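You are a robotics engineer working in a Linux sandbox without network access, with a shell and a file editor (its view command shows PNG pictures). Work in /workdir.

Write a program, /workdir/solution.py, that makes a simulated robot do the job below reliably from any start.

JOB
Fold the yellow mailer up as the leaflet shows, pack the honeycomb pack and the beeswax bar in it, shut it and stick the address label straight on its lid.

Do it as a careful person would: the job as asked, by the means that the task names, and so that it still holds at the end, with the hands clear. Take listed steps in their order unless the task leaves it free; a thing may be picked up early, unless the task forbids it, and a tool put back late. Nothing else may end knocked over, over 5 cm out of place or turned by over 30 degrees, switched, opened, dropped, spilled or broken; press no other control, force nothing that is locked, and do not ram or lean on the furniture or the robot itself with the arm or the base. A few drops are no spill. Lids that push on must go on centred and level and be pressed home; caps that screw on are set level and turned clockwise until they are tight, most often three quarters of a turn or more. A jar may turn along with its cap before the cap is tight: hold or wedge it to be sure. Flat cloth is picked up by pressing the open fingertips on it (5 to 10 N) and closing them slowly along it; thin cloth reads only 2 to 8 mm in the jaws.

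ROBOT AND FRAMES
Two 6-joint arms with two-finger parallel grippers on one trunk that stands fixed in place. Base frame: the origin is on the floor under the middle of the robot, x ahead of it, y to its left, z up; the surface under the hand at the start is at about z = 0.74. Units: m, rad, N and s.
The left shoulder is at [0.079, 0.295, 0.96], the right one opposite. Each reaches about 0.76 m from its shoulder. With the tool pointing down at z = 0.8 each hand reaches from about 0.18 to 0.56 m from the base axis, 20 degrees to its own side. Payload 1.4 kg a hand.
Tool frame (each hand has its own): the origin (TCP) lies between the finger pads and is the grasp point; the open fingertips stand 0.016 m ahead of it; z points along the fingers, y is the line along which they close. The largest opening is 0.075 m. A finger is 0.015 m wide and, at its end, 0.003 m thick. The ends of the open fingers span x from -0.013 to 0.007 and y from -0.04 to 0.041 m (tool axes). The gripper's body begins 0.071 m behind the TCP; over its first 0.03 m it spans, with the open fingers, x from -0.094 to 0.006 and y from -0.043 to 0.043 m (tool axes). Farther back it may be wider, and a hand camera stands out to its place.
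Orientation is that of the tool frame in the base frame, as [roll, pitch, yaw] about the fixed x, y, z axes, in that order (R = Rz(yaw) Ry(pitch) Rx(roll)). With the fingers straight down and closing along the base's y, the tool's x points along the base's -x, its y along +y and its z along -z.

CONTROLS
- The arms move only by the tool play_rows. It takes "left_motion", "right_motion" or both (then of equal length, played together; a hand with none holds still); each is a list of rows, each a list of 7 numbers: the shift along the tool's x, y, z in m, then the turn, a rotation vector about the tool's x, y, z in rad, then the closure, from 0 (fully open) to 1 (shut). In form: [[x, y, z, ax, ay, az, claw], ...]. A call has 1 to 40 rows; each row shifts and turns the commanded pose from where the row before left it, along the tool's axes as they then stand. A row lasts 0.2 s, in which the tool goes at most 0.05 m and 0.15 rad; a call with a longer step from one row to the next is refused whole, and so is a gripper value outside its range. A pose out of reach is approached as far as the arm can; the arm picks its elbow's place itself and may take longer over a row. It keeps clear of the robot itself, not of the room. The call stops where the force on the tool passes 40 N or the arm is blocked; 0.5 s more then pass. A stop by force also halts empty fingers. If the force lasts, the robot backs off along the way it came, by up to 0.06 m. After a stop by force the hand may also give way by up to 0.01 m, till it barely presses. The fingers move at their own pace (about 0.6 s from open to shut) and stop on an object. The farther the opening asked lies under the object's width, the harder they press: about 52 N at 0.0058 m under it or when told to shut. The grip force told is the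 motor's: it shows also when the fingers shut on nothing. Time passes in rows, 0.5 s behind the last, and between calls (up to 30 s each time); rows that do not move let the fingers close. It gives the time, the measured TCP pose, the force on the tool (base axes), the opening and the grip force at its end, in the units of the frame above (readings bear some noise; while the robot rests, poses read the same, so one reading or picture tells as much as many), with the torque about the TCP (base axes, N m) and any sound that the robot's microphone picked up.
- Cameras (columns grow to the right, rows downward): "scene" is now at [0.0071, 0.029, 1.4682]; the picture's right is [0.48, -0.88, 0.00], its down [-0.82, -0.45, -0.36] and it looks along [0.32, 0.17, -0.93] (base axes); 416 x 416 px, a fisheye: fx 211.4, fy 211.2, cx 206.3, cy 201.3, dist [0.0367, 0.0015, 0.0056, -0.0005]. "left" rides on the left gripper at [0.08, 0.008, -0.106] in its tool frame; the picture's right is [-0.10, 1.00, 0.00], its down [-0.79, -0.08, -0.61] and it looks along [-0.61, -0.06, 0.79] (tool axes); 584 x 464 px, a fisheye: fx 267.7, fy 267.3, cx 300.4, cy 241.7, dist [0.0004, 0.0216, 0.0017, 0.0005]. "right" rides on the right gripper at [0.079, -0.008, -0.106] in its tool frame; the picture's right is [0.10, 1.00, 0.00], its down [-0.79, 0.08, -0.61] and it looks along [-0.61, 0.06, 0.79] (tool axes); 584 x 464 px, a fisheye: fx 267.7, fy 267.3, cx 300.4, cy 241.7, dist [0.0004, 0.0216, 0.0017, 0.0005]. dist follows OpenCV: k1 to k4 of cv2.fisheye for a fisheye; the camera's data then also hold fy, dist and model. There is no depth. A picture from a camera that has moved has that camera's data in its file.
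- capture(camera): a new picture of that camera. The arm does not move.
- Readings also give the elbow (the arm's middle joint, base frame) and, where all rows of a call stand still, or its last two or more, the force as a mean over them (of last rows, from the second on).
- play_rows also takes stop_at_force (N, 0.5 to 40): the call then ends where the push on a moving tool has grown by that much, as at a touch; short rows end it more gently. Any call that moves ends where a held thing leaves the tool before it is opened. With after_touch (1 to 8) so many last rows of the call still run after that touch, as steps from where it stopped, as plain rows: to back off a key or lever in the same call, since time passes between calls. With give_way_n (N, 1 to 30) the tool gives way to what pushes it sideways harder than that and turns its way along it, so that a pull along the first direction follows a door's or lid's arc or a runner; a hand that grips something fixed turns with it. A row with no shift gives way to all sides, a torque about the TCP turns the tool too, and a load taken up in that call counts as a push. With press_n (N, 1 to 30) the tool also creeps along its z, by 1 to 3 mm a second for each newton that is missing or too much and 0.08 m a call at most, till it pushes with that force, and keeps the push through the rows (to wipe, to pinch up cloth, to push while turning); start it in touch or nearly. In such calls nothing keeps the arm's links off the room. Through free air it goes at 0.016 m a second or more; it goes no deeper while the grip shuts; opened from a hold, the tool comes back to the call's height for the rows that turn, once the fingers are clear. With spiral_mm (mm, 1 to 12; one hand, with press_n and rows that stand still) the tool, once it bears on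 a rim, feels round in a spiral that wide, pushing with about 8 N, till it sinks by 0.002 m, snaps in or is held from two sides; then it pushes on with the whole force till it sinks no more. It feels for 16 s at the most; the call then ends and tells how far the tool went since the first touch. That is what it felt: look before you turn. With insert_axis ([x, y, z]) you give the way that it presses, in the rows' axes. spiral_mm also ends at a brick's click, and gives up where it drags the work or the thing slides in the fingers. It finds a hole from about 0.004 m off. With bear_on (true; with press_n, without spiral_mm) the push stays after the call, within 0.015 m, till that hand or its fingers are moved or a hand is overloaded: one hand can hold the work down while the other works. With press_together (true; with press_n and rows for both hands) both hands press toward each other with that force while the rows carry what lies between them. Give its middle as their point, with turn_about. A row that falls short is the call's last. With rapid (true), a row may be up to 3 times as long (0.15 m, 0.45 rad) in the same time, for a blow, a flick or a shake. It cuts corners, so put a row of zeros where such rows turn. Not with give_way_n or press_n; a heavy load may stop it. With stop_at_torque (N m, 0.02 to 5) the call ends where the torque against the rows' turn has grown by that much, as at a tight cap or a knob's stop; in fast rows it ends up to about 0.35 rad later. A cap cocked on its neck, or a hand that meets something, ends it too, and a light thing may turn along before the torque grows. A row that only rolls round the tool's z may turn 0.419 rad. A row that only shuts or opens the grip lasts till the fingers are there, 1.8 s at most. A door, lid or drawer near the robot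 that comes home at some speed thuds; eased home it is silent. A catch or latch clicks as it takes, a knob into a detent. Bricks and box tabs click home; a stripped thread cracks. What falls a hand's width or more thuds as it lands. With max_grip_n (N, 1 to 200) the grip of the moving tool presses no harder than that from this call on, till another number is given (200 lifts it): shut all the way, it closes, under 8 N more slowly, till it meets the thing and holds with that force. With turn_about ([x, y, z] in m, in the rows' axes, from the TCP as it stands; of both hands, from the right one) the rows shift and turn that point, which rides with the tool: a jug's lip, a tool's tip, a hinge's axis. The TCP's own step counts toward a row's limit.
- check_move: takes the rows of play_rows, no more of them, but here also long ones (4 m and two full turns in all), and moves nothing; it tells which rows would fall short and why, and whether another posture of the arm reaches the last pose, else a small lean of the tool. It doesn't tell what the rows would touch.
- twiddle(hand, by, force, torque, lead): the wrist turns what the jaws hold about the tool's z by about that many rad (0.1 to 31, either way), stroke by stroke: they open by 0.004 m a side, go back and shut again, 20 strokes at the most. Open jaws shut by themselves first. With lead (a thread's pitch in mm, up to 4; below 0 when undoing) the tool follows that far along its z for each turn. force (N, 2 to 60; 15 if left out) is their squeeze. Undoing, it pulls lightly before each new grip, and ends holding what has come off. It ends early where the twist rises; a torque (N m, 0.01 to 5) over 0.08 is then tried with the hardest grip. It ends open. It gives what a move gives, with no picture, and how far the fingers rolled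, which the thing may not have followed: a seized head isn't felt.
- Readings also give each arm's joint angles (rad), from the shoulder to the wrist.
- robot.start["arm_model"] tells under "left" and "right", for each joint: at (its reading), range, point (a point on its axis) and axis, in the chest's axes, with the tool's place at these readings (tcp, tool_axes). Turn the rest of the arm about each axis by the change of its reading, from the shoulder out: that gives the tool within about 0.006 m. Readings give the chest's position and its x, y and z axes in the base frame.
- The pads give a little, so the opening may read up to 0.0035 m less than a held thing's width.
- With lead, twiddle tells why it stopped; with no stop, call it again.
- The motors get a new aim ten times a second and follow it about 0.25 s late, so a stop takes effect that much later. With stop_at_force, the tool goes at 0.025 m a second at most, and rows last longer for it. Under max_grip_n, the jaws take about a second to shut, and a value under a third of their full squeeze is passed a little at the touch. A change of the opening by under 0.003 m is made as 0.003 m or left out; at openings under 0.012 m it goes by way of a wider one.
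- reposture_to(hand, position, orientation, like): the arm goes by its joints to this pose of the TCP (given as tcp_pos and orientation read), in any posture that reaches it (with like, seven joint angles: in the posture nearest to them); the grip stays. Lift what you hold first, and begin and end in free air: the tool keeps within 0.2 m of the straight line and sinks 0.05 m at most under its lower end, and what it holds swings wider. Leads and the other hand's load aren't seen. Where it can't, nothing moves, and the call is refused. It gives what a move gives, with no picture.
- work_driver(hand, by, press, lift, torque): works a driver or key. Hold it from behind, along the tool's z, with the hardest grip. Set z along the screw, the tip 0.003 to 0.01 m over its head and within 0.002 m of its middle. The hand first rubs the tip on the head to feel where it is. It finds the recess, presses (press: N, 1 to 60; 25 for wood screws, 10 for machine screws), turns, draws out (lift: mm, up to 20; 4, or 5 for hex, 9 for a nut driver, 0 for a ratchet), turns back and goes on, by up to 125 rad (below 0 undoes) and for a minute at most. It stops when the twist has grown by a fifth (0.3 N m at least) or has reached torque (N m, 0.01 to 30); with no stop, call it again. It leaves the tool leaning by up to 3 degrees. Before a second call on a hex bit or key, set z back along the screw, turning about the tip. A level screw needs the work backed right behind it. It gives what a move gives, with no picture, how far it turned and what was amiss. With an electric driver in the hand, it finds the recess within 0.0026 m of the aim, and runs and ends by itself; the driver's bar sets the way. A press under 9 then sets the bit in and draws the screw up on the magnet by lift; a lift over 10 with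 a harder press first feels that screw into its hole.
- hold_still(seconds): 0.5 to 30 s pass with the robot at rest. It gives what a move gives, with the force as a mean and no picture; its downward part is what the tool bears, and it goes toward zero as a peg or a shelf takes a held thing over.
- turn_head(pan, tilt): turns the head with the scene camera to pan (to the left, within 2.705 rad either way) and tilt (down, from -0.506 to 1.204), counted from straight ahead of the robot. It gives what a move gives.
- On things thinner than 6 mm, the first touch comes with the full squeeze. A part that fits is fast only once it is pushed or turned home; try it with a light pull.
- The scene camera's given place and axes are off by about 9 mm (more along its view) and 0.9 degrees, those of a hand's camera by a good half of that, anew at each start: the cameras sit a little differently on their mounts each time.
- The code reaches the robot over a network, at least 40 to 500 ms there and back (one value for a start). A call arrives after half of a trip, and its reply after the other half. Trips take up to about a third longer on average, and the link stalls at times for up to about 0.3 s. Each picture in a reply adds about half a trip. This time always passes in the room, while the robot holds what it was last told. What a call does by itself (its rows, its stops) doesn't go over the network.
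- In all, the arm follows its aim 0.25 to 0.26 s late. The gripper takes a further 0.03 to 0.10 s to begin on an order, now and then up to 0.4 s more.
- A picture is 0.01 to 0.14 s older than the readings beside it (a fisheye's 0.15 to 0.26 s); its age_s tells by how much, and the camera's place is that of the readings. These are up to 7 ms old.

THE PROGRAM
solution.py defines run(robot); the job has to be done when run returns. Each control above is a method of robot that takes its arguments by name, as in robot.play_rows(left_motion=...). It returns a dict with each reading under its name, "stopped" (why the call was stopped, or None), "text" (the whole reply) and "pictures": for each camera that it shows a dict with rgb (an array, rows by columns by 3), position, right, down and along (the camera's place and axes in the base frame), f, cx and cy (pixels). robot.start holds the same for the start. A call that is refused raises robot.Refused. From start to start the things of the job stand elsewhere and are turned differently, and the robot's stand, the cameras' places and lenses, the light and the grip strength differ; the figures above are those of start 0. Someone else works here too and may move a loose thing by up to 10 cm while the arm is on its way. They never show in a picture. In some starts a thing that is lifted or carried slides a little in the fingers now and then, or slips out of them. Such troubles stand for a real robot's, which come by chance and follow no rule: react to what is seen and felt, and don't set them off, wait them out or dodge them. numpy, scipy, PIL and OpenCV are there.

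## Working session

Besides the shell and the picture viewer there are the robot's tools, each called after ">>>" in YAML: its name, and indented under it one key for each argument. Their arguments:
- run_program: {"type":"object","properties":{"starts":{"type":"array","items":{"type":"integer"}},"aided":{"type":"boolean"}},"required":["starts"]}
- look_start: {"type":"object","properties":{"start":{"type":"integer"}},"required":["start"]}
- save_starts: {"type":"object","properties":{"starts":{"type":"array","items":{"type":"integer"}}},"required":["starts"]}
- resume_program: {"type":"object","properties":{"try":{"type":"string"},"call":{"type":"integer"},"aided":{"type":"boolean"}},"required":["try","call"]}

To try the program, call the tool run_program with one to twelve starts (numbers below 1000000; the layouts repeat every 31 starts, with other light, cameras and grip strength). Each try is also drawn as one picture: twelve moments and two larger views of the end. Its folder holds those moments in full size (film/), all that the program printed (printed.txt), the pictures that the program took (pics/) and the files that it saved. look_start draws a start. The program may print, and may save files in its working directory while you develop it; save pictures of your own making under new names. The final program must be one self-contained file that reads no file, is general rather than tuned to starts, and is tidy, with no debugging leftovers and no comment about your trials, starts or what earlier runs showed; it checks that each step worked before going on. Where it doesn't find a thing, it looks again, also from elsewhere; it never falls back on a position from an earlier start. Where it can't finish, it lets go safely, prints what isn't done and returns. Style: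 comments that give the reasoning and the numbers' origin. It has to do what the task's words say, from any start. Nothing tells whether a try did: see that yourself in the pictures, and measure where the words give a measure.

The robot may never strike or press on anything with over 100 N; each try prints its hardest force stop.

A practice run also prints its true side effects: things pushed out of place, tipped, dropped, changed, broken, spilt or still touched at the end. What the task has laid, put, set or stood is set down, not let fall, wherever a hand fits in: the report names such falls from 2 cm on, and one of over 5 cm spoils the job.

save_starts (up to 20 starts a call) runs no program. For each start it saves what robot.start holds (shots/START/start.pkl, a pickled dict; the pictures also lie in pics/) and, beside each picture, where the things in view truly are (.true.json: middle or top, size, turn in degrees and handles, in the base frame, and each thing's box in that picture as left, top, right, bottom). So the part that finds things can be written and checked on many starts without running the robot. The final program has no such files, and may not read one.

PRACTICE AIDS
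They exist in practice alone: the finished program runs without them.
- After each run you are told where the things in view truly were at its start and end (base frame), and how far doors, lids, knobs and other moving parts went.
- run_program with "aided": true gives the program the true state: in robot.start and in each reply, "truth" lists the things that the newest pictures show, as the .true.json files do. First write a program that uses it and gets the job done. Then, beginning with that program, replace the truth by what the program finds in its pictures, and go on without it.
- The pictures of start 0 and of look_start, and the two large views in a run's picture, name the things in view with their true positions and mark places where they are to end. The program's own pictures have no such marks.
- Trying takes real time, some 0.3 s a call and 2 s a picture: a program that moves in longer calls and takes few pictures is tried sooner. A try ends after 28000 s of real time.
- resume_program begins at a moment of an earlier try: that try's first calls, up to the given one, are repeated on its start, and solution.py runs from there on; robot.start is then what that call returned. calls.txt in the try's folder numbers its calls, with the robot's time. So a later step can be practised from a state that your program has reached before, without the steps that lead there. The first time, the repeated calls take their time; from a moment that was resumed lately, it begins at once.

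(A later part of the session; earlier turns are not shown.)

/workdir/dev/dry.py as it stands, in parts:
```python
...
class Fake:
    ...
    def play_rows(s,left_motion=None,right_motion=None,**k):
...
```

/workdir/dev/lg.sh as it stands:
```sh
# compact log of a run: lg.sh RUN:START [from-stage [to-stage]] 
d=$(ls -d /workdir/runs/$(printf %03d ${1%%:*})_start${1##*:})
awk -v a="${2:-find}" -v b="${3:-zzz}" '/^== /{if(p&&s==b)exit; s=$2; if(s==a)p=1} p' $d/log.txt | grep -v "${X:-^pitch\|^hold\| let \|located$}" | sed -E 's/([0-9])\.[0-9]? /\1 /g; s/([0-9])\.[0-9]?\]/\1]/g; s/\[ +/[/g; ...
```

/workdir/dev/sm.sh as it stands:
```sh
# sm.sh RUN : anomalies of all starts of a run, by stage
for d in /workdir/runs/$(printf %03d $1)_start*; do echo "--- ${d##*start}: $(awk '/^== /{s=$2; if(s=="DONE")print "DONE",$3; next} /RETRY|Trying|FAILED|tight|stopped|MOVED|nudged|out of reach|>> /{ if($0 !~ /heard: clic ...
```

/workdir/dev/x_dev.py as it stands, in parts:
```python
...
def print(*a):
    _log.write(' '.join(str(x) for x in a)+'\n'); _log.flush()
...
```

```bash
cd /workdir/dev; ./sm.sh 72 2>&1 | cut -c1-700; ./lg.sh 72:1017 tuck tuck | cut -c1-200 | head -50; ./lg.sh 72:1010 lr | cut -c1-220 | head -90
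```

```text
--- 1010: front: (right hand): the force on the tool passed its limit at 40 N ;front:RETRY a hand has met something in its way {'front': 20};lfe: (right hand): the force on the tool passed its limit at 40 N ;lfe:RETRY a hand has met something in its way {'left front ear': 0.0};rfe:tight left 0.59;lr: (left hand): the force on the tool passed its limit at 40 N ;lr:RETRY a hand has met something in its way {'back': 46, 'left outer': 52, 'left top': 42, 'left inner': 66};lr:stopped: None ['right hand out of reach, : row 14 (row 14: the arm would meet the other arm; short by 0.044 m and 0.0;lr:stopped: None ['right hand out of reach, : row 1 (row 1: the arm would meet the other arm; short by 0.0
--- 1017: rfe:tight left 0.61;pack: >> stopped in row 11 (left hand): the held thing left the tool; the commanded pose is now the measured one;pack: (left hand): the held thing left the tool; the commanded pose is now the measured one [];pack:Trying again: a thing has slipped out of the fingers;pack:tight left 0.3;pack:tight left 0.79;DONE 1421.3;
--- 1018: bring:tight travel left 0.35 0.93;rfe:tight left 0.63;pack:tight left 0.3;DONE 1164.6;
--- 1022: rfe:tight left 0.68;DONE 1261.2;
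--- 1023: rfe:tight left 0.68;rr:stopped: None ['right hand out of reach, : row 10 (row 10: the arm would meet the other arm; short by 0.007 m and 0.0;pack:tight left 0.77;DONE 1257.5;
--- 1024: rfe:tight left 0.65;pack:tight left 0.3;pack:tight left 0.7;pack:tight left 0.3;pack: MOVED bar [0.2236, 0.324, 0.75] 5.1 -> [0.3356, 0.3222, 0.75] 5.1 0;pack:273 nudged l:[-252.5 -54.2 45.7] lag[-1.3 1.3 0.7] F[ 0.4 -1. -0.7] w0.0 g37 M(-1,-2,0);pack:tight left 0.3;DONE 1395.0;
--- 1025: bring:tight left 0.3;bring: MOVED bar [0.6653, 0.2187, 0.75] -119.0 -> [0.5592, 0.2496, 0.75] -119.0 0;bring:29 nudged l:[ -5.8 -219. 43.1] lag[ 1.2 -1.3 -1.9] F[-0.1 -0.4 -3.3] w0.0 g44;rfe:tight left 0.65;DONE 1230.8;
--- 1026: rfe:tight left 0.6;rr: >> stopped in row 1 (right hand): the held thing left the tool; the commanded pose is now the measured one;rr: (right hand): the held thing left the tool; the commanded pose is now the measured one [];DONE 1355.1;
--- 1027: rfe:tight left 0.7;pack:tight left 0.3;DONE 1200.3;
--- 1028: rfe:tight left 0.62;label:out of reach right [ 220. -520. 1015.] 0.005 [-52.5 11.2 81.3 87.4 88.6 -9.4];DONE 1257.2;
--- 1029: rfe:tight left 0.71;rr:stopped: None ['right hand out of reach, : row 9 (row 9: the arm would meet the other arm; short by 0.003 m and 0.0 r;seat:RETRY the mailer is not where it was ();seat: (left hand): the force on the tool passed its limit at 53 N ;seat:RETRY a hand has met something in its way ();pack:tight left 0.73;DONE 1345.7;
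--- 1030: rfe:tight left 0.6;DONE 1379.4;
== tuck 1148 458 1321
352 touch r:[92 4 57] lag[-1 -0 5] F[3 0 8] w0 g40 M(-2,0,-1)
353 press r:[95 2 53] lag[1 -2 -2] F[1 -1 22] w0 g40 M(-2,0,-1)
356 pinched l:[-43 58 207] lag[1 -0 2] F[-0 0 0] w2 g56 M(-2,0,-1)
357 tuck 80 l:[-42 25 177] lag[2 -3 -1] F[-3 -0 5] w2 g56 M(-2,0,-1) tuck=78
 look (394,75,-90) err(1.9,-0.0,0.7) found0.88 moved(-2,1,-0) Lw90/98
 spot scene feeder (527,-277,62) score0.59 found0.94 err(3.7,4.5,-0.5)
 spot scene label (484,-255,63) score0.89 found1.00 err(-1.3,6.3,0.5)
364 done M(-2,0,-1) tuck=43
== lr 610 263 703
194 touch r:[17 -2 -0] lag[-3 -2 5] F[6 -5 6] w0 g44
195 press r:[19 -3 -4] lag[-0 -3 -1] F[2 -2 22] w0 g45
 look (431,80,-94) err(-0.4,-0.6,0.3) found0.74 moved(0,1,-0)
199 touch l:[-225 -7 -2] lag[0 -0 5] F[0 -1 10]
200 pushed l:[-216 -8 -0] lag[1 -1 2] F[-11 4 1] w30 g5 r:[15 -3 -2] lag[-4 -3 -0] F[10 -3 20] w0 g45
201 cracked l:[-189 -6 52] lag[-1 0 -5] F[-4 -1 1] w30 g2 Lt=32 Li=29
 look (431,80,-95) err(-0.5,-0.6,0.8) found0.94 moved(1,1,-1) Li0/8
209 pinched r:[92 91 37] lag[-2 -1 0] F[0 -0 2] w2 g58 M(-3,1,-0)
210 up r:[92 66 46] lag[-2 -4 -3] F[-1 1 8] w2 g58 M(-3,1,-0) back=30
213 pinched l:[-97 69 51] lag[-2 -1 2] F[0 -0 3] w2 g58 M(-2,1,-0)
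217 up l:[-96 40 48] lag[-2 -4 -0] F[-1 -2 12] w2 g58 M(-1,2,-0) back=59
220 pinched r:[94 41 49] lag[-0 -3 0] F[0 -1 1] w2 g58 M(-2,2,-0)
224 up r:[94 19 31] lag[-0 -3 -4] F[-1 -1 7] w2 g58 M(-1,3,-0) back=88
 look (434,81,-94) err(-0.6,-0.8,0.2) found0.76 moved(-1,3,-0) Li0/8
225 bear r:[93 15 30] lag[-3 -6 -5] F[4 -2 10] w2 g58
 look (434,81,-94) err(-0.6,-1.0,0.3) found0.78 moved(0,1,-0) Li0/8
229 touch l:[-227 -16 -0] lag[1 -2 5] F[-3 -6 10] w0 g45
230 under l:[-214 -16 2] lag[-2 -2 -0] F[-5 -3 0] w0 g45 M(2,1,0)
231 (178, 47) l:[-176 -14 47] lag[1 -0 0] F[-2 1 0] w0 g44 r:[94 15 29] lag[-2 -5 -5] F[2 -1 9] w2 g58 M(2,1,0) Lo=12 Lt=30 Li=25
232 (79, 73) l:[-76 -13 76] lag[2 0 3] F[-1 -0 2] r:[94 15 29] lag[-2 -5 -5] F[1 -0 7] w2 g58 M(2,1,0) Lo=90 Lt=33 Li=24
233 (73, 15) l:[-72 -8 20] lag[0 5 5] F[-0 -0 6] w27 g2 r:[94 15 29] lag[-2 -5 -5] F[3 -1 8] w2 g58 M(2,1,0) Lt=99 Li=55
234 shut l:[-94 -8 18] lag[0 6 8] F[-0 -4 14] w8 g42 M(3,2,0) Lt=69 Li=111 Rbe=92
stopped: stopped in row 8 (left hand): the force on the tool passed its limit at 40 N (the readings are from after the stop); the commanded pose is now the measured one []
 states [5 67 410 319 218 30]
 look (437,79,-94) err(-0.1,-2.1,0.4) found0.92 moved(3,4,-0)
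RETRY a hand has met something in its way {'back': 46, 'left outer': 52, 'left top': 42, 'left inner': 66}
stopped: None ['right hand out of reach, approached as far as the arm can: row 14 (row 14: the arm would meet the other arm; short by 0.044 m and 0.052 rad)']
stopped: None ['right hand out of reach, approached as far as the arm can: row 1 (row 1: the arm would meet the other arm; short by 0.044 m and 0.052 rad)']
stopped: None ['right hand out of reach, approached as far as the arm can: row 1 (row 1: the arm would meet the other arm; short by 0.008 m and 0 rad)']
stopped: None ['right hand out of reach, approached as far as the arm can: row 1 (row 1: the arm would meet the other arm; short by 0.009 m and 0 rad)']
stopped: None ['right hand out of reach, approached as far as the arm can: row 1 (row 1: the arm would meet the other arm; short by 0.008 m and 0 rad)']
stopped: stopped in row 2 (left hand): the arm was blocked (arm near the other arm); the commanded pose is now the measured one []
stopped: None ['left hand out of reach, approached as far as the arm can: row 2 (row 2: the arm would meet the other arm; short by 0.021 m and 0 rad)']
 states [5 -323 0 -93 -202 -398]
 look (447,130,-84) err(0.3,-1.1,0.6) found0.87 moved(-51,9,10)
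RETRY a hand has met something in its way {'back': 46, 'left outer': 52, 'left top': 42, 'left inner': 66}
stopped: None ['right hand out of reach, approached as far as the arm can: row 17 (row 17: the arm would meet the other arm; short by 0.007 m and 0 rad)']
stopped: None ['right hand out of reach, approached as far as the arm can: row 1 (row 1: the arm would meet the other arm; short by 0.034 m and 0.035 rad)']
stopped: None ['right hand out of reach, approached as far as the arm can: row 1 (row 1: the arm would meet the other arm; short by 0.034 m and 0.035 rad)']
stopped: None ['right hand out of reach, approached as far as the arm can: row 1 (row 1: the arm would meet the other arm; short by 0.009 m and 0 rad)']
stopped: None ['right hand out of reach, approached as far as the arm can: row 1 (row 1: the arm would meet the other arm; short by 0.006 m and 0 rad)']
stopped: None ['right hand out of reach, approached as far as the arm can: row 1 (row 1: the arm would meet the other arm; short by 0.007 m and 0 rad)']
stopped: None ['right hand out of reach, approached as far as the arm can: row 1 (row 1: the arm would meet the other arm; short by 0.007 m and 0 rad)']
 states [5 -343 0 -100 -225 -429]
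 look (450,189,-72) err(0.3,-1.1,0.2) found0.77 moved(-58,11,11)
RETRY a hand does not get there {'back': 46, 'left outer': 52, 'left top': 42, 'left inner': 66}
stopped: None ['right hand out of reach, approached as far as the arm can: row 20 (row 20: the arm would meet the other arm; short by 0.027 m and 0.035 rad)']
stopped: None ['right hand out of reach, approached as far as the arm can: row 1 (row 1: the arm would meet the other arm; short by 0.025 m and 0.017 rad)']
stopped: None ['right hand out of reach, approached as far as the arm can: row 1 (row 1: the arm would meet the other arm; short by 0.007 m and 0 rad)']
stopped: None ['right hand out of reach, approached as far as the arm can: row 1 (row 1: the arm would meet the other arm; short by 0.005 m and 0 rad)']
stopped: None ['right hand out of reach, approached as far as the arm can: row 1 (row 1: the arm would meet the other arm; short by 0.007 m and 0 rad)']
stopped: stopped in row 2 (left hand): the arm was blocked (arm near the other arm); the commanded pose is now the measured one []
 states [5 -328 0 -99 -224 -428]
 look (450,189,-72) err(0.4,-1.1,0.2) found0.79 moved(-0,1,-0)
RETRY a hand has met something in its way {'back': 46, 'left outer': 52, 'left top': 42, 'left inner': 66}
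FAILED Unfinished(Upset('a hand has met something in its way'))
```

```bash
cat > /workdir/solution.py <<'E'
import numpy as np
from scipy.spatial.transform import Rotation
def run(robot):
    r=robot.start
    R=Rotation.from_euler('xyz',r['right_orientation']).as_matrix()
    p0=np.array(r['right_tcp_pos']); total=np.zeros(3)
    def go(*ds):
        nonlocal total
        rows=[[*(R.T@np.array(d)/1000),0,0,0,1] for d in ds]+[[0,0,0,0,0,0,1]]
        total=total+np.sum(ds,0)
        o=robot.play_rows(right_motion=rows)
        print(total,np.round((np.array(o['right_tcp_pos'])-p0)*1000-total,1),o['right_wrist_force'],o['stopped'])
    print(r['right_wrist_force'])
    for dy in (0,-4,8,-12,16):
        if dy: go((0,dy,0))
        go(*[(0,0,-3.8)]*5)
        go((0,0,-4)); go((0,0,-4))
        go((0,0,9),(0,0,9),(0,0,9))
E
```

```text
(no output)
```

>>> resume_program:
  try: "071_start1017"
  call: 433

```text
start 1017: the program ran to its end; ended at 1214 s after 24 calls; force stops 0; side effects: none; picture: runs/073_start1017/film.png
truly, at the start (base frame, m): yellow mailer middle [0.448, 0.128, 0.741], turned 95.0 degrees; honeycomb pack middle [0.441, 0.42, 0.753], turned -107.0 degrees; yellow mailer inside top [0.444, 0.128, 0.743], turned 95.0 degrees; beeswax bar middle [0.585, 0.376, 0.75], turned 16.0 degrees; address label middle [0.482, -0.247, 0.815], turned -115.0 degrees; yellow mailer left lid wing middle [0.282, 0.006, 0.741], turned to 0.0 degrees (shut 90.0, open 0.0); yellow mailer left back ear middle [0.371, 0.0, 0.741], turned to 0.0 degrees (shut 90.0, open 0.0); yellow mailer lid middle [0.274, 0.114, 0.741], turned to -0.0 degrees (shut 90.0, open 0.0); yellow mailer tuck flap middle [0.192, 0.107, 0.741], turned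 to -0.0 degrees (shut 90.0, open 0.0); yellow mailer back wall middle [0.36, 0.121, 0.741], turned to -0.0 degrees (shut 90.0, open 0.0); yellow mailer left wall top middle [0.461, -0.031, 0.741], turned to 0.0 degrees (shut 90.0, open 0.0); yellow mailer left inner wall middle [0.464, -0.063, 0.741], turned to 0.0 degrees (shut 90.0, open 0.0); yellow mailer left outer wall middle [0.458, 0.001, 0.741], turned to -0.0 degrees (shut 90.0, open 0.0); yellow mailer right lid wing middle [0.264, 0.222, 0.741], turned to 0.0 degrees (shut 90.0, open 0.0); yellow mailer left front ear middle [0.544, 0.015, 0.741], turned to -0.0 degrees (shut 90.0, open 0.0); yellow mailer right back ear middle [0.352, 0.242, 0.741], turned to 0.0 degrees (shut 90.0, open 0.0)
truly, at the end (base frame, m): yellow mailer middle [0.378, 0.082, 0.741], turned -89.0 degrees; honeycomb pack middle [0.384, 0.053, 0.756], turned -179.0 degrees; yellow mailer inside top [0.382, 0.082, 0.743], turned -89.0 degrees; beeswax bar middle [0.38, 0.122, 0.753], turned 1.0 degrees; address label middle [0.482, -0.247, 0.815], turned -115.0 degrees; yellow mailer right wall top middle [0.381, -0.013, 0.799], turned to 91.1 degrees (shut 90.0, open 0.0); yellow mailer right lid wing middle [0.418, -0.001, 0.858], turned to 97.3 degrees (shut 90.0, open 0.0); yellow mailer right inner wall middle [0.38, -0.009, 0.771], turned to 88.2 degrees (shut 90.0, open 0.0); yellow mailer right outer wall middle [0.381, -0.016, 0.771], turned to 89.5 degrees (shut 90.0, open 0.0); yellow mailer right back ear middle [0.413, -0.012, 0.769], turned to 89.5 degrees (shut 90.0, open 0.0); yellow mailer right front ear middle [0.347, -0.014, 0.769], turned to 89.5 degrees (shut 90.0, open 0.0); yellow mailer lid middle [0.437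, 0.084, 0.857], turned to 0.0 degrees (shut 90.0, open 0.0); yellow mailer back wall middle [0.437, 0.084, 0.771], turned to 89.9 degrees (shut 90.0, open 0.0); yellow mailer front wall middle [0.319, 0.081, 0.77], turned to 89.5 degrees (shut 90.0, open 0.0); yellow mailer tuck flap middle [0.437, 0.084, 0.94], turned to -0.1 degrees (shut 90.0, open 0.0); yellow mailer left lid wing middle [0.414, 0.168, 0.858], turned to 97.0 degrees (shut 90.0, open 0.0)
truly, parts that move: yellow mailer left lid wing turns from 90 (shut) to 0 (open) degrees: 0 at the start, -0.3 to 166.4 on the way, 97 at the end; yellow mailer left back ear turns from 90 (shut) to 0 (open) degrees: 0 at the start, 0 to 155.6 on the way, 89.5 at the end; yellow mailer lid turns from 90 (shut) to 0 (open) degrees: -0 at the start, -0.3 to 0.2 on the way, 0 at the end; yellow mailer tuck flap turns from 90 (shut) to 0 (open) degrees: -0 at the start, -0.1 to 0.5 on the way, -0.1 at the end; yellow mailer back wall turns from 90 (shut) to 0 (open) degrees: -0 at the start, -0.4 to 89.9 on the way, 89.9 at the end; yellow mailer left wall top turns from 90 (shut) to 0 (open) degrees: 0 at the start, -0.2 to 99 on the way, 93.7 at the end; yellow mailer left inner wall turns from 90 (shut) to 0 (open) degrees: 0 at the start, 0 to 110.5 on the way, 85.6 at the end; yellow mailer left outer wall turns from 90 (shut) to 0 (open) degrees: -0 at the start, -0 to 90.4 on the way, 89.5 at the end
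[-3.8, -0.8, 1.3]
[  0.   0. -19.] [0.7 3.5 2.5] [-4.2, -2.5, 6.9] None
[  0.   0. -23.] [1.1 4.3 5.9] [-0.5, -4.5, 9.6] None
[  0.   0. -27.] [2.4 7.8 5.5] [-2.8, -1.4, 6.5] None
[0. 0. 0.] [ 1.7  4.  -2.2] [-0.8, 0.3, -1.6] None
[ 0. -4.  0.] [ 2.2  4.9 -2.3] [3.1, 2.5, -1.4] None
[  0.  -4. -19.] [2.5 4.6 2.5] [-1.6, -1.9, 5.4] None
[  0.  -4. -23.] [1.8 5.4 5.4] [-3.1, -5.2, 11.4] None
[  0.  -4. -27.] [2.5 8.4 8.7] [-0.7, -5.0, 14.8] None
[ 0. -4.  0.] [ 1.6  4.9 -3.1] [0.7, -0.1, -2.4] None
[0. 4. 0.] [ 2.9  3.6 -1.4] [-2.8, -2.1, 1.7] None
[  0.   4. -19.] [2.7 5.  0.9] [-2.7, -0.3, 2.7] None
[  0.   4. -23.] [3.5 6.5 2.8] [-0.3, -0.9, 3.3] None
[  0.   4. -27.] [4.7 7.8 4.3] [-1.4, -0.5, 4.3] None
[0. 4. 0.] [ 0.4  3.3 -3.6] [-0.1, -0.1, -1.9] None
[ 0. -8.  0.] [ 1.6  2.7 -3.7] [3.2, 2.1, -0.6] None
[  0.  -8. -19.] [2.4 2.8 1.2] [0.0, 0.7, 2.8] None
[  0.  -8. -23.] [1.7 4.5 4.1] [-1.4, -1.0, 6.5] None
[  0.  -8. -27.] [1.4 6.2 7.1] [-0.6, -4.2, 11.3] None
[ 0. -8.  0.] [ 1.8  3.1 -2.3] [0.8, -0.3, -1.4] None
[0. 8. 0.] [2.7 4.8 0.5] [-1.8, -0.5, -0.2] None
[  0.   8. -19.] [2.1 3.7 0.5] [-0.2, -0.6, 1.2] None
[  0.   8. -23.] [2.5 4.2 1.2] [0.6, -0.5, 2.0] None
[  0.   8. -27.] [3.6 5.8 2.7] [-2.2, -1.5, 2.4] None
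[0. 8. 0.] [ 3.3  4.7 -2.5] [-0.7, -0.9, -2.1] None
```

```bash
cd /workdir/dev; python3 final.py; cat /workdir/runs/073*/printed.txt; cat p_core.py
```

```text
unused {'run': 2262, 'numpy': 10, '_': 2270}
undefined set()
self.* unset set()
2274 lines; over {110: 174, 120: 0, 130: 0, 140: 0, 150: 0}
[-3.8, -0.8, 1.3]
[  0.   0. -19.] [0.7 3.5 2.5] [-4.2, -2.5, 6.9] None
[  0.   0. -23.] [1.1 4.3 5.9] [-0.5, -4.5, 9.6] None
[  0.   0. -27.] [2.4 7.8 5.5] [-2.8, -1.4, 6.5] None
[0. 0. 0.] [ 1.7  4.  -2.2] [-0.8, 0.3, -1.6] None
[ 0. -4.  0.] [ 2.2  4.9 -2.3] [3.1, 2.5, -1.4] None
[  0.  -4. -19.] [2.5 4.6 2.5] [-1.6, -1.9, 5.4] None
[  0.  -4. -23.] [1.8 5.4 5.4] [-3.1, -5.2, 11.4] None
[  0.  -4. -27.] [2.5 8.4 8.7] [-0.7, -5.0, 14.8] None
[ 0. -4.  0.] [ 1.6  4.9 -3.1] [0.7, -0.1, -2.4] None
[0. 4. 0.] [ 2.9  3.6 -1.4] [-2.8, -2.1, 1.7] None
[  0.   4. -19.] [2.7 5.  0.9] [-2.7, -0.3, 2.7] None
[  0.   4. -23.] [3.5 6.5 2.8] [-0.3, -0.9, 3.3] None
[  0.   4. -27.] [4.7 7.8 4.3] [-1.4, -0.5, 4.3] None
[0. 4. 0.] [ 0.4  3.3 -3.6] [-0.1, -0.1, -1.9] None
[ 0. -8.  0.] [ 1.6  2.7 -3.7] [3.2, 2.1, -0.6] None
[  0.  -8. -19.] [2.4 2.8 1.2] [0.0, 0.7, 2.8] None
[  0.  -8. -23.] [1.7 4.5 4.1] [-1.4, -1.0, 6.5] None
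[  0.  -8. -27.] [1.4 6.2 7.1] [-0.6, -4.2, 11.3] None
[ 0. -8.  0.] [ 1.8  3.1 -2.3] [0.8, -0.3, -1.4] None
[0. 8. 0.] [2.7 4.8 0.5] [-1.8, -0.5, -0.2] None
[  0.   8. -19.] [2.1 3.7 0.5] [-0.2, -0.6, 1.2] None
[  0.   8. -23.] [2.5 4.2 1.2] [0.6, -0.5, 2.0] None
[  0.   8. -27.] [3.6 5.8 2.7] [-2.2, -1.5, 2.4] None
[0. 8. 0.] [ 3.3  4.7 -2.5] [-0.7, -0.9, -2.1] None
"""Fold a flat mailer into a box, pack two goods in it, shut it and stick a label on its lid.  The parts of this file,
in order: the arms; the mailer's shape; seeing; room on the table; what all steps need; the steps. Places are in metres
in the base frame, and in mm in the axes of the mailer or of a thing. Turns and folds are in degrees. """
import contextlib
import itertools
import re
from functools import partial

import cv2
import numpy as np
from scipy.spatial import ConvexHull, cKDTree
from scipy.spatial.transform import Rotation
from scipy.stats import qmc

HANDS = ("left", "right")
# the height of the table's top, as given with the job
TABLE = 0.74
X, Y, UP = np.eye(3)


class Upset(Exception):
    """A step has gone wrong in a way that a fresh look and another try may mend."""


class Unfinished(Exception):
    """The job cannot go on."""


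def unit(v):
    v = np.asarray(v, float)
    return v / np.linalg.norm(v)


def rot(v):
    """Rotation matrix of a rotation vector (Rodrigues)."""
    return cv2.Rodrigues(np.asarray(v, float))[0]


def rotvec(R):
    return Rotation.from_matrix(R).as_rotvec()


def rx(deg):
    return rot([np.radians(deg), 0, 0])


def rz(deg):
    return rot([0, 0, np.radians(deg)])


def cross(a, b):
    """For single vectors this is much faster than np.cross, and time passes while the program computes."""
    return np.array([a[1] * b[2] - a[2] * b[1], a[2] * b[0] - a[0] * b[2], a[0] * b[1] - a[1] * b[0]])


def skin(corners, spacing):
    """Points all over the convex hull of some corners, about spacing apart."""
    corners, points = np.array(corners, float), []
    for a, b, c in corners[ConvexHull(corners).simplices]:
        n = int(max(np.linalg.norm(b - a), np.linalg.norm(c - a), np.linalg.norm(c - b)) / spacing) + 1
        points += [a + (b - a) * i / n + (c - a) * j / n for i in range(n + 1) for j in range(n + 1 - i)]
    points = np.array(points)
    return points[np.unique(np.round(points / spacing), axis=0, return_index=True)[1]]


def block(xs, ys, zs):
    """The points of a grid; with two values each, the corners of a block."""
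    return np.array([[x, y, z] for x in xs for y in ys for z in zs], float)


def tube(a, b, radius, rings):
    """Points on a cylinder from a to b."""
    u = unit(cross(b - a, [0.3, 0.5, 0.8]))
    v = cross(unit(b - a), u)
    turn = np.arange(10)[:, None] * np.pi / 5
    return (np.linspace(a, b, rings)[:, None] + radius * (np.cos(turn) * u + np.sin(turn) * v)).reshape(-1, 3)


# ======== The arms

# the tool's axes with the fingers straight down, and the fingertips' place in the tool frame
DOWN = np.diag([-1.0, 1.0, -1.0])
TIP = np.array([0.0, 0.0, 0.016])
# Seven angles are read for six joints; the third never changes.
JOINTS = [0, 1, 3, 4, 5, 6]
# The joints are springs, in N m a radian: this is how far each one lags behind its order under a known push.
STIFFNESS = np.array([250, 300, 250, 12, 12, 9.0])
# The hand's shape in tool axes. A finger is a triangular blade: straight on the camera's side, sloping by 45 degrees on
# the other, 3 mm thick at its end. Behind it come the gripper's body, its motor and the camera on a stalk.
BLADE = np.r_[skin(np.r_[block((6, -6), (0, 3), (16,)), block((6,), (0, 22), (-55,)),
                         block((-60,), (0, 24), (-35, -55))], 6),
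              skin(np.r_[block((6,), (0, 22), (-55, -71)), block((-60,), (0, 24), (-35,)),
                         block((-100,), (0, 28), (-45, -71))], 10)] / 1000
PALM = np.r_[skin(block((-94, 6), (-43, 43), (-101, -71)), 12),
             tube(np.array([-44, 0, -101]), np.array([-44, 0, -200]), 33, 7),
             tube(np.array([-10, 0, -100]), np.array([80, 0, -122]), 12, 8),
             skin(block((68, 98), (-22, 22), (-136, -104)), 10)] / 1000


class Arm:
    """One arm's kinematics, as read and as it truly stands."""

    # points on what the hand carries, in tool axes
    load = np.zeros((0, 3))

    def __init__(self, name, start):
        m = start["arm_model"][name]
        self.name = name
        chest = np.array(start["chest position"])
        self.at = np.array(m["at"])[JOINTS]
        self.range = np.array(m["range"])[JOINTS]
        self.point = np.array(m["point"])[JOINTS] + chest
        self.axis = np.array([unit(m["axis"][j]) for j in JOINTS])
        self.tcp = np.array(m["tcp"]) + chest
        self.tool = Rotation.from_matrix(np.array(m["tool_axes"]).T).as_matrix()
        # errors: 6 joint offsets, foot turn and shift, camera mount turn and shift
        self.err = np.zeros(18)
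        # how far ahead the hand has to stay at the height of the trunk's edge: the robot keeps 20 mm off that
        self.limit = 0.156
        self.aim = None
        self.miss = 0.0  # dev
        self.read(start)
        self.sync()
        self.q_home = self.q

    def read(self, reply):
        n = self.name
        self.q = np.array(reply[n + "_joint angles"])[JOINTS]
        self.p = np.array(reply[n + "_tcp_pos"])
        self.R = Rotation.from_euler("xyz", reply[n + "_orientation"]).as_matrix()
        self.force = np.array(reply.get(n + "_mean force", reply[n + "_wrist_force"]))
        self.width = reply[n + "_grip_width"]

    def sync(self):
        """Take the place where the arm stands for the one that it was last sent to."""
        self.cmd = (self.p, self.R)
        self.aim = Aim(*self.pose(), self.aim.claw if self.aim else 0.0)
        self.q_goal = self.q

    def chain(self, q):
        """The tool's place and axes as they would be read, and each joint's axis and a point on it."""
        R, t = np.eye(3), np.zeros(3)
        axes, points = [], []
        for j in range(6):
            a, p = R @ self.axis[j], R @ self.point[j] + t
            axes.append(a)
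            points.append(p)
            Q = rot(a * (q[j] - self.at[j]))
            R, t = Q @ R, Q @ (t - p) + p
        return R @ self.tcp + t, R @ self.tool, np.array(axes), np.array(points)

    def true_chain(self, q, err=None):
        """The same with the arm's errors: where it truly stands."""
        err = self.err if err is None else err
        p, R, axes, points = self.chain(q + err[:6])
        F, foot = rot(err[6:9]), self.point[0]
        return F @ (p - foot) + foot + err[9:12], F @ R, axes @ F.T, (points - foot) @ F.T + foot + err[9:12]

    def exact_q(self):
        """Joint angles refined by the pose reading, which has more digits."""
        p, R, axes, points = self.chain(self.q)
        J = np.vstack([np.cross(axes, p - points).T, axes.T * 0.1])
        e = np.r_[self.p - p, rotvec(self.R @ R.T) * 0.1]
        return self.q + np.linalg.solve(J.T @ J + 1e-4 * np.eye(6), J.T @ e)

    def pose(self):
        """True place of the shut fingertips and the tool's axes."""
        p, R = self.true_chain(self.exact_q())[:2]
        return p + R @ TIP, R

    def solve(self, tip, R, q):
        """Joint angles for a true pose, and how far they miss it. Damped Newton steps; a radian counts as 0.2 m."""
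        p = tip - R @ TIP
        for _ in range(40):
            pq, Rq, axes, points = self.true_chain(q)
            e = np.r_[p - pq, rotvec(R @ Rq.T) * 0.2]
            miss = np.linalg.norm(e)
            if miss < 2e-5:
                break
            J = np.vstack([np.cross(axes, pq - points).T, axes.T * 0.2])
            step = np.linalg.solve(J.T @ J + 1e-5 * np.eye(6), J.T @ e)
            step *= min(1.0, 0.4 / np.abs(step).max())
            new = np.clip(q + step, self.range[:, 0] + 0.01, self.range[:, 1] - 0.01)
            if np.abs(new - q).max() < 1e-5:
                break
            q = new
        return q, miss

    def posture(self, aim):
        """The joint angles for an aim; None unless there is room to spare at the joints and the elbow is not yet
        straight."""
        # the fourth joint lies about 0.25 m behind the fingertips, which rules most poses out at once
        if np.linalg.norm(aim.tip() + aim.R @ [-0.044, 0, -0.256] - self.point[1]) > 0.55:
            return None
        q, miss = self.solve(aim.tip(), aim.R, self.q_home)
        points = self.chain(q)[3]
        spare = np.minimum(q - self.range[:, 0], self.range[:, 1] - q).min()
        bent = np.linalg.norm(points[3] - points[1]) < 0.497
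        return q if miss < 1e-3 and spare > 0.08 and bent else None

    def aim_at(self, q, claw):
        p, R = self.true_chain(q)[:2]
        return Aim(p + R @ TIP, R, claw)

    def shape(self, q, claw):
        """Points on the hand, the wrist and the forearm."""
        p, R, axes, at = self.true_chain(q)
        finger = BLADE + [0, 0.0375 * (1 - claw), 0]
        return np.r_[np.r_[finger, finger * [1, -1, 1], PALM, self.load] @ R.T + p,
                     tube(at[3] - 0.038 * axes[3], at[3] + 0.038 * axes[3], 0.033, 5),
                     tube(at[4] - 0.07 * axes[4], at[4] + 0.02 * axes[4], 0.03, 6),
                     tube(at[3], at[2] + 0.04 * UP, 0.03, 14)]

    def sweep(self, aims):
        """The arm's shape at each of some aims."""
        return np.vstack([self.shape(self.solve(aim.tip(), aim.R, self.q_home)[0], aim.claw) for aim in aims])

    def order(self, q, aim):
        """The pose to command for an aim that has these joint angles. To push, the soft joints are sent beyond it."""
        axes, points = self.true_chain(q)[2:]
        torques = np.cross(axes, aim.p - points) @ aim.push + axes @ aim.twist
        return self.chain(q + torques / STIFFNESS)[:2]

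    def row(self, aim):
        """The row that takes the commanded pose to an aim."""
        self.q_goal, miss = self.solve(aim.tip(), aim.R, self.q_goal)  # dev
        #final self.q_goal = self.solve(aim.tip(), aim.R, self.q_goal)[0]
        self.miss = max(self.miss, miss)  # dev
        (p, R), (p0, R0) = self.order(self.q_goal, aim), self.cmd
        shift, turn = R0.T @ (p - p0), rotvec(R0.T @ R)
        # a row that would be too long is cut to the limit of 0.05 m and 0.15 rad; the next one makes up for it
        part = 1 / max(1, np.linalg.norm(shift) / 0.0495, np.linalg.norm(turn) / 0.149)
        self.cmd, self.aim = (p0 + R0 @ shift * part, R0 @ rot(turn * part)), aim
        return [float(v) for v in np.r_[shift * part, turn * part, aim.claw]]

    def where(self):
        """True place of the tool point that the last aim was about."""
        tip, R = self.pose()
        return tip + R @ (self.aim.at - TIP)


class Aim:
    """Where a point of the tool (at) is to be, the tool's axes, the closure, and the force and torque to exert."""

    def __init__(self, p, R, claw, at=TIP, push=(0, 0, 0), twist=(0, 0, 0)):
        self.p, self.R, self.claw = np.asarray(p, float), R, float(claw)
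        self.at, self.push, self.twist = np.asarray(at, float), np.asarray(push, float), np.asarray(twist, float)

    def tip(self):
        return self.p + self.R @ (TIP - self.at)

    def but(self, shift=0.0, **changes):
        """A copy that is shifted or otherwise changed."""
        values = dict(p=self.p + shift, R=self.R, claw=self.claw, at=self.at, push=self.push, twist=self.twist)
        return Aim(**{**values, **changes})

    def turned(self, point, Q):
        return self.but(p=point + Q @ (self.p - point), R=Q @ self.R)

    def toward(self, other, t):
        """The aim at a part t of the way to another."""
        p = self.p + self.R @ (other.at - self.at)
        R = self.R @ rot(rotvec(self.R.T @ other.R) * t)
        return Aim(p + (other.p - p) * t, R, other.claw, other.at, self.push + (other.push - self.push) * t,
                   self.twist + (other.twist - self.twist) * t)


class Rig:
    """Both arms: turns aims into rows, and keeps the readings."""

    def __init__(self, robot):
        self.robot = robot
        self.reply, self.clicks, self.blocked = robot.start, 0, set()
        self.arms = {h: Arm(h, robot.start) for h in HANDS}

    def note(self, reply):
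        self.reply = reply
        self.clicks += (reply.get("heard") or "").count("click")
        for arm in self.arms.values():
            arm.read(reply)
        return reply

    def anchor(self, hand):
        """Rows are relative; an absolute order to stay put tells what the commanded pose is."""
        arm = self.arms[hand]
        p, R = arm.p, arm.R
        try:
            self.note(self.robot.reposture_to(hand=hand, position=p.tolist(),
                                              orientation=Rotation.from_matrix(R).as_euler("xyz").tolist(),
                                              like=list(self.reply[hand + "_joint angles"])))
        except self.robot.Refused:
            pass
        arm.sync()
        arm.cmd = (p, R)

    def move(self, paths, step=0.035, turn=0.12, rest=0, tries=3, **options):
        """paths: {hand: [Aim, ...]}, equally long, with straight lines between. A row goes at most a step and a turn,
        and adds at most 3 N. rest: the number of still rows at the end."""
        steps = {hand: [] for hand in paths}
        for goals in zip(*paths.values()):
            starts = [(steps[hand] or [self.arms[hand].aim])[-1] for hand in paths]
            n = max(max(1, np.linalg.norm(b.tip() - a.tip()) / step, np.linalg.norm(rotvec(a.R.T @ b.R)) / turn,
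                        np.linalg.norm(b.push - a.push) / 3) for a, b in zip(starts, goals))
            for hand, a, b in zip(paths, starts, goals):
                steps[hand] += [a.toward(b, t) for t in np.linspace(0, 1, int(np.ceil(n - 1e-6)) + 1)[1:]]
        steps = {hand: aims + aims[-1:] * rest for hand, aims in steps.items()}
        count = len(steps[hand])
        for first in range(0, count, 40):
            rows = {hand + "_motion": [self.arms[hand].row(aim) for aim in aims[first:first + 40]]
                    for hand, aims in steps.items()}
            self.misses(paths)  # dev
            reply = self.note(self.robot.play_rows(**rows, **options))
            if reply["stopped"] or "out of reach" in reply["text"]:
                print("stopped:", reply["stopped"], [l for l in reply["text"].split("\n") if "out of reach" in l])  # dev
                # a stop voids the commands of both arms, so a hand that was holding has to bear on again
                resting = {hand: [arm.aim] for hand, arm in self.arms.items() if hand not in paths}
                for hand in HANDS:
                    self.anchor(hand)
                if resting and tries:
                    self.move(resting, tries=0)
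                short = re.search(r"out of reach.*?row (\d+)", reply["text"])
                row = re.search(r"row (\d+) \((\w+) hand", reply["stopped"] or "")
                lost = row and "left the tool" in reply["stopped"]
                if lost and len(self.arms[row[2]].load):
                    self.arms[row[2]].load = Arm.load
                    raise Upset("a thing has slipped out of the fingers")
                # Card that springs off a finger also counts as a thing lost, and a row that falls short ends the call.
                # The move then goes on; only a blocked moving hand is a reason to give it up.
                if reply["stopped"] and (not row or row[2] in paths and not lost):
                    self.blocked.update(paths)
                    raise Upset("a hand has met something in its way")
                done = first + (int(row[1]) - 1 if row else int(short[1]) if short else count)
                if done < count and not tries:
                    # the same choice of pose would fail again, so later choices keep farther off the trunk
                    for hand in paths:
                        self.arms[hand].limit += 0.008
                    raise Upset("a hand does not get there")
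                if done < count:
                    self.move({hand: aims[done:] for hand, aims in steps.items()}, step, turn, 0, tries - 1, **options)
                return

    def go(self, hand, *path, **options):
        self.move({hand: path}, **options)

    def wait(self, seconds):
        self.note(self.robot.hold_still(seconds=seconds))


def tool(jaws, camera, lean=0.0, pitch=0.0):
    """Tool axes: fingers down, closing along jaws, the camera on the given side; the tips are then swung
    away from the camera by pitch and toward jaws by lean (degrees)."""
    x = cross(UP, jaws)
    x = unit(x) * np.sign(x @ camera)
    R = np.c_[x, cross(-UP, x), -UP]
    return rot(cross(-UP, unit(jaws)) * np.radians(lean)) @ rot(cross(UP, x) * np.radians(pitch)) @ R


def fingertip(R, toward, opening):
    """The tool point at the gripping face's end, on the finger that lies toward this direction. It is the corner
    on the camera's side, which is lowest when the tips swing away from the camera."""
    return TIP + [0.006, np.sign(R[:, 1] @ toward) * opening / 2000, 0]


def corner(R):
    """The lowest corner of the shut fingertips."""
    return TIP + [0.006, -0.003 * np.sign(R[2, 1]), 0]


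def claw(opening):
    """The closure for an opening in mm, of 75 at the most."""
    return 1 - opening / 75
```

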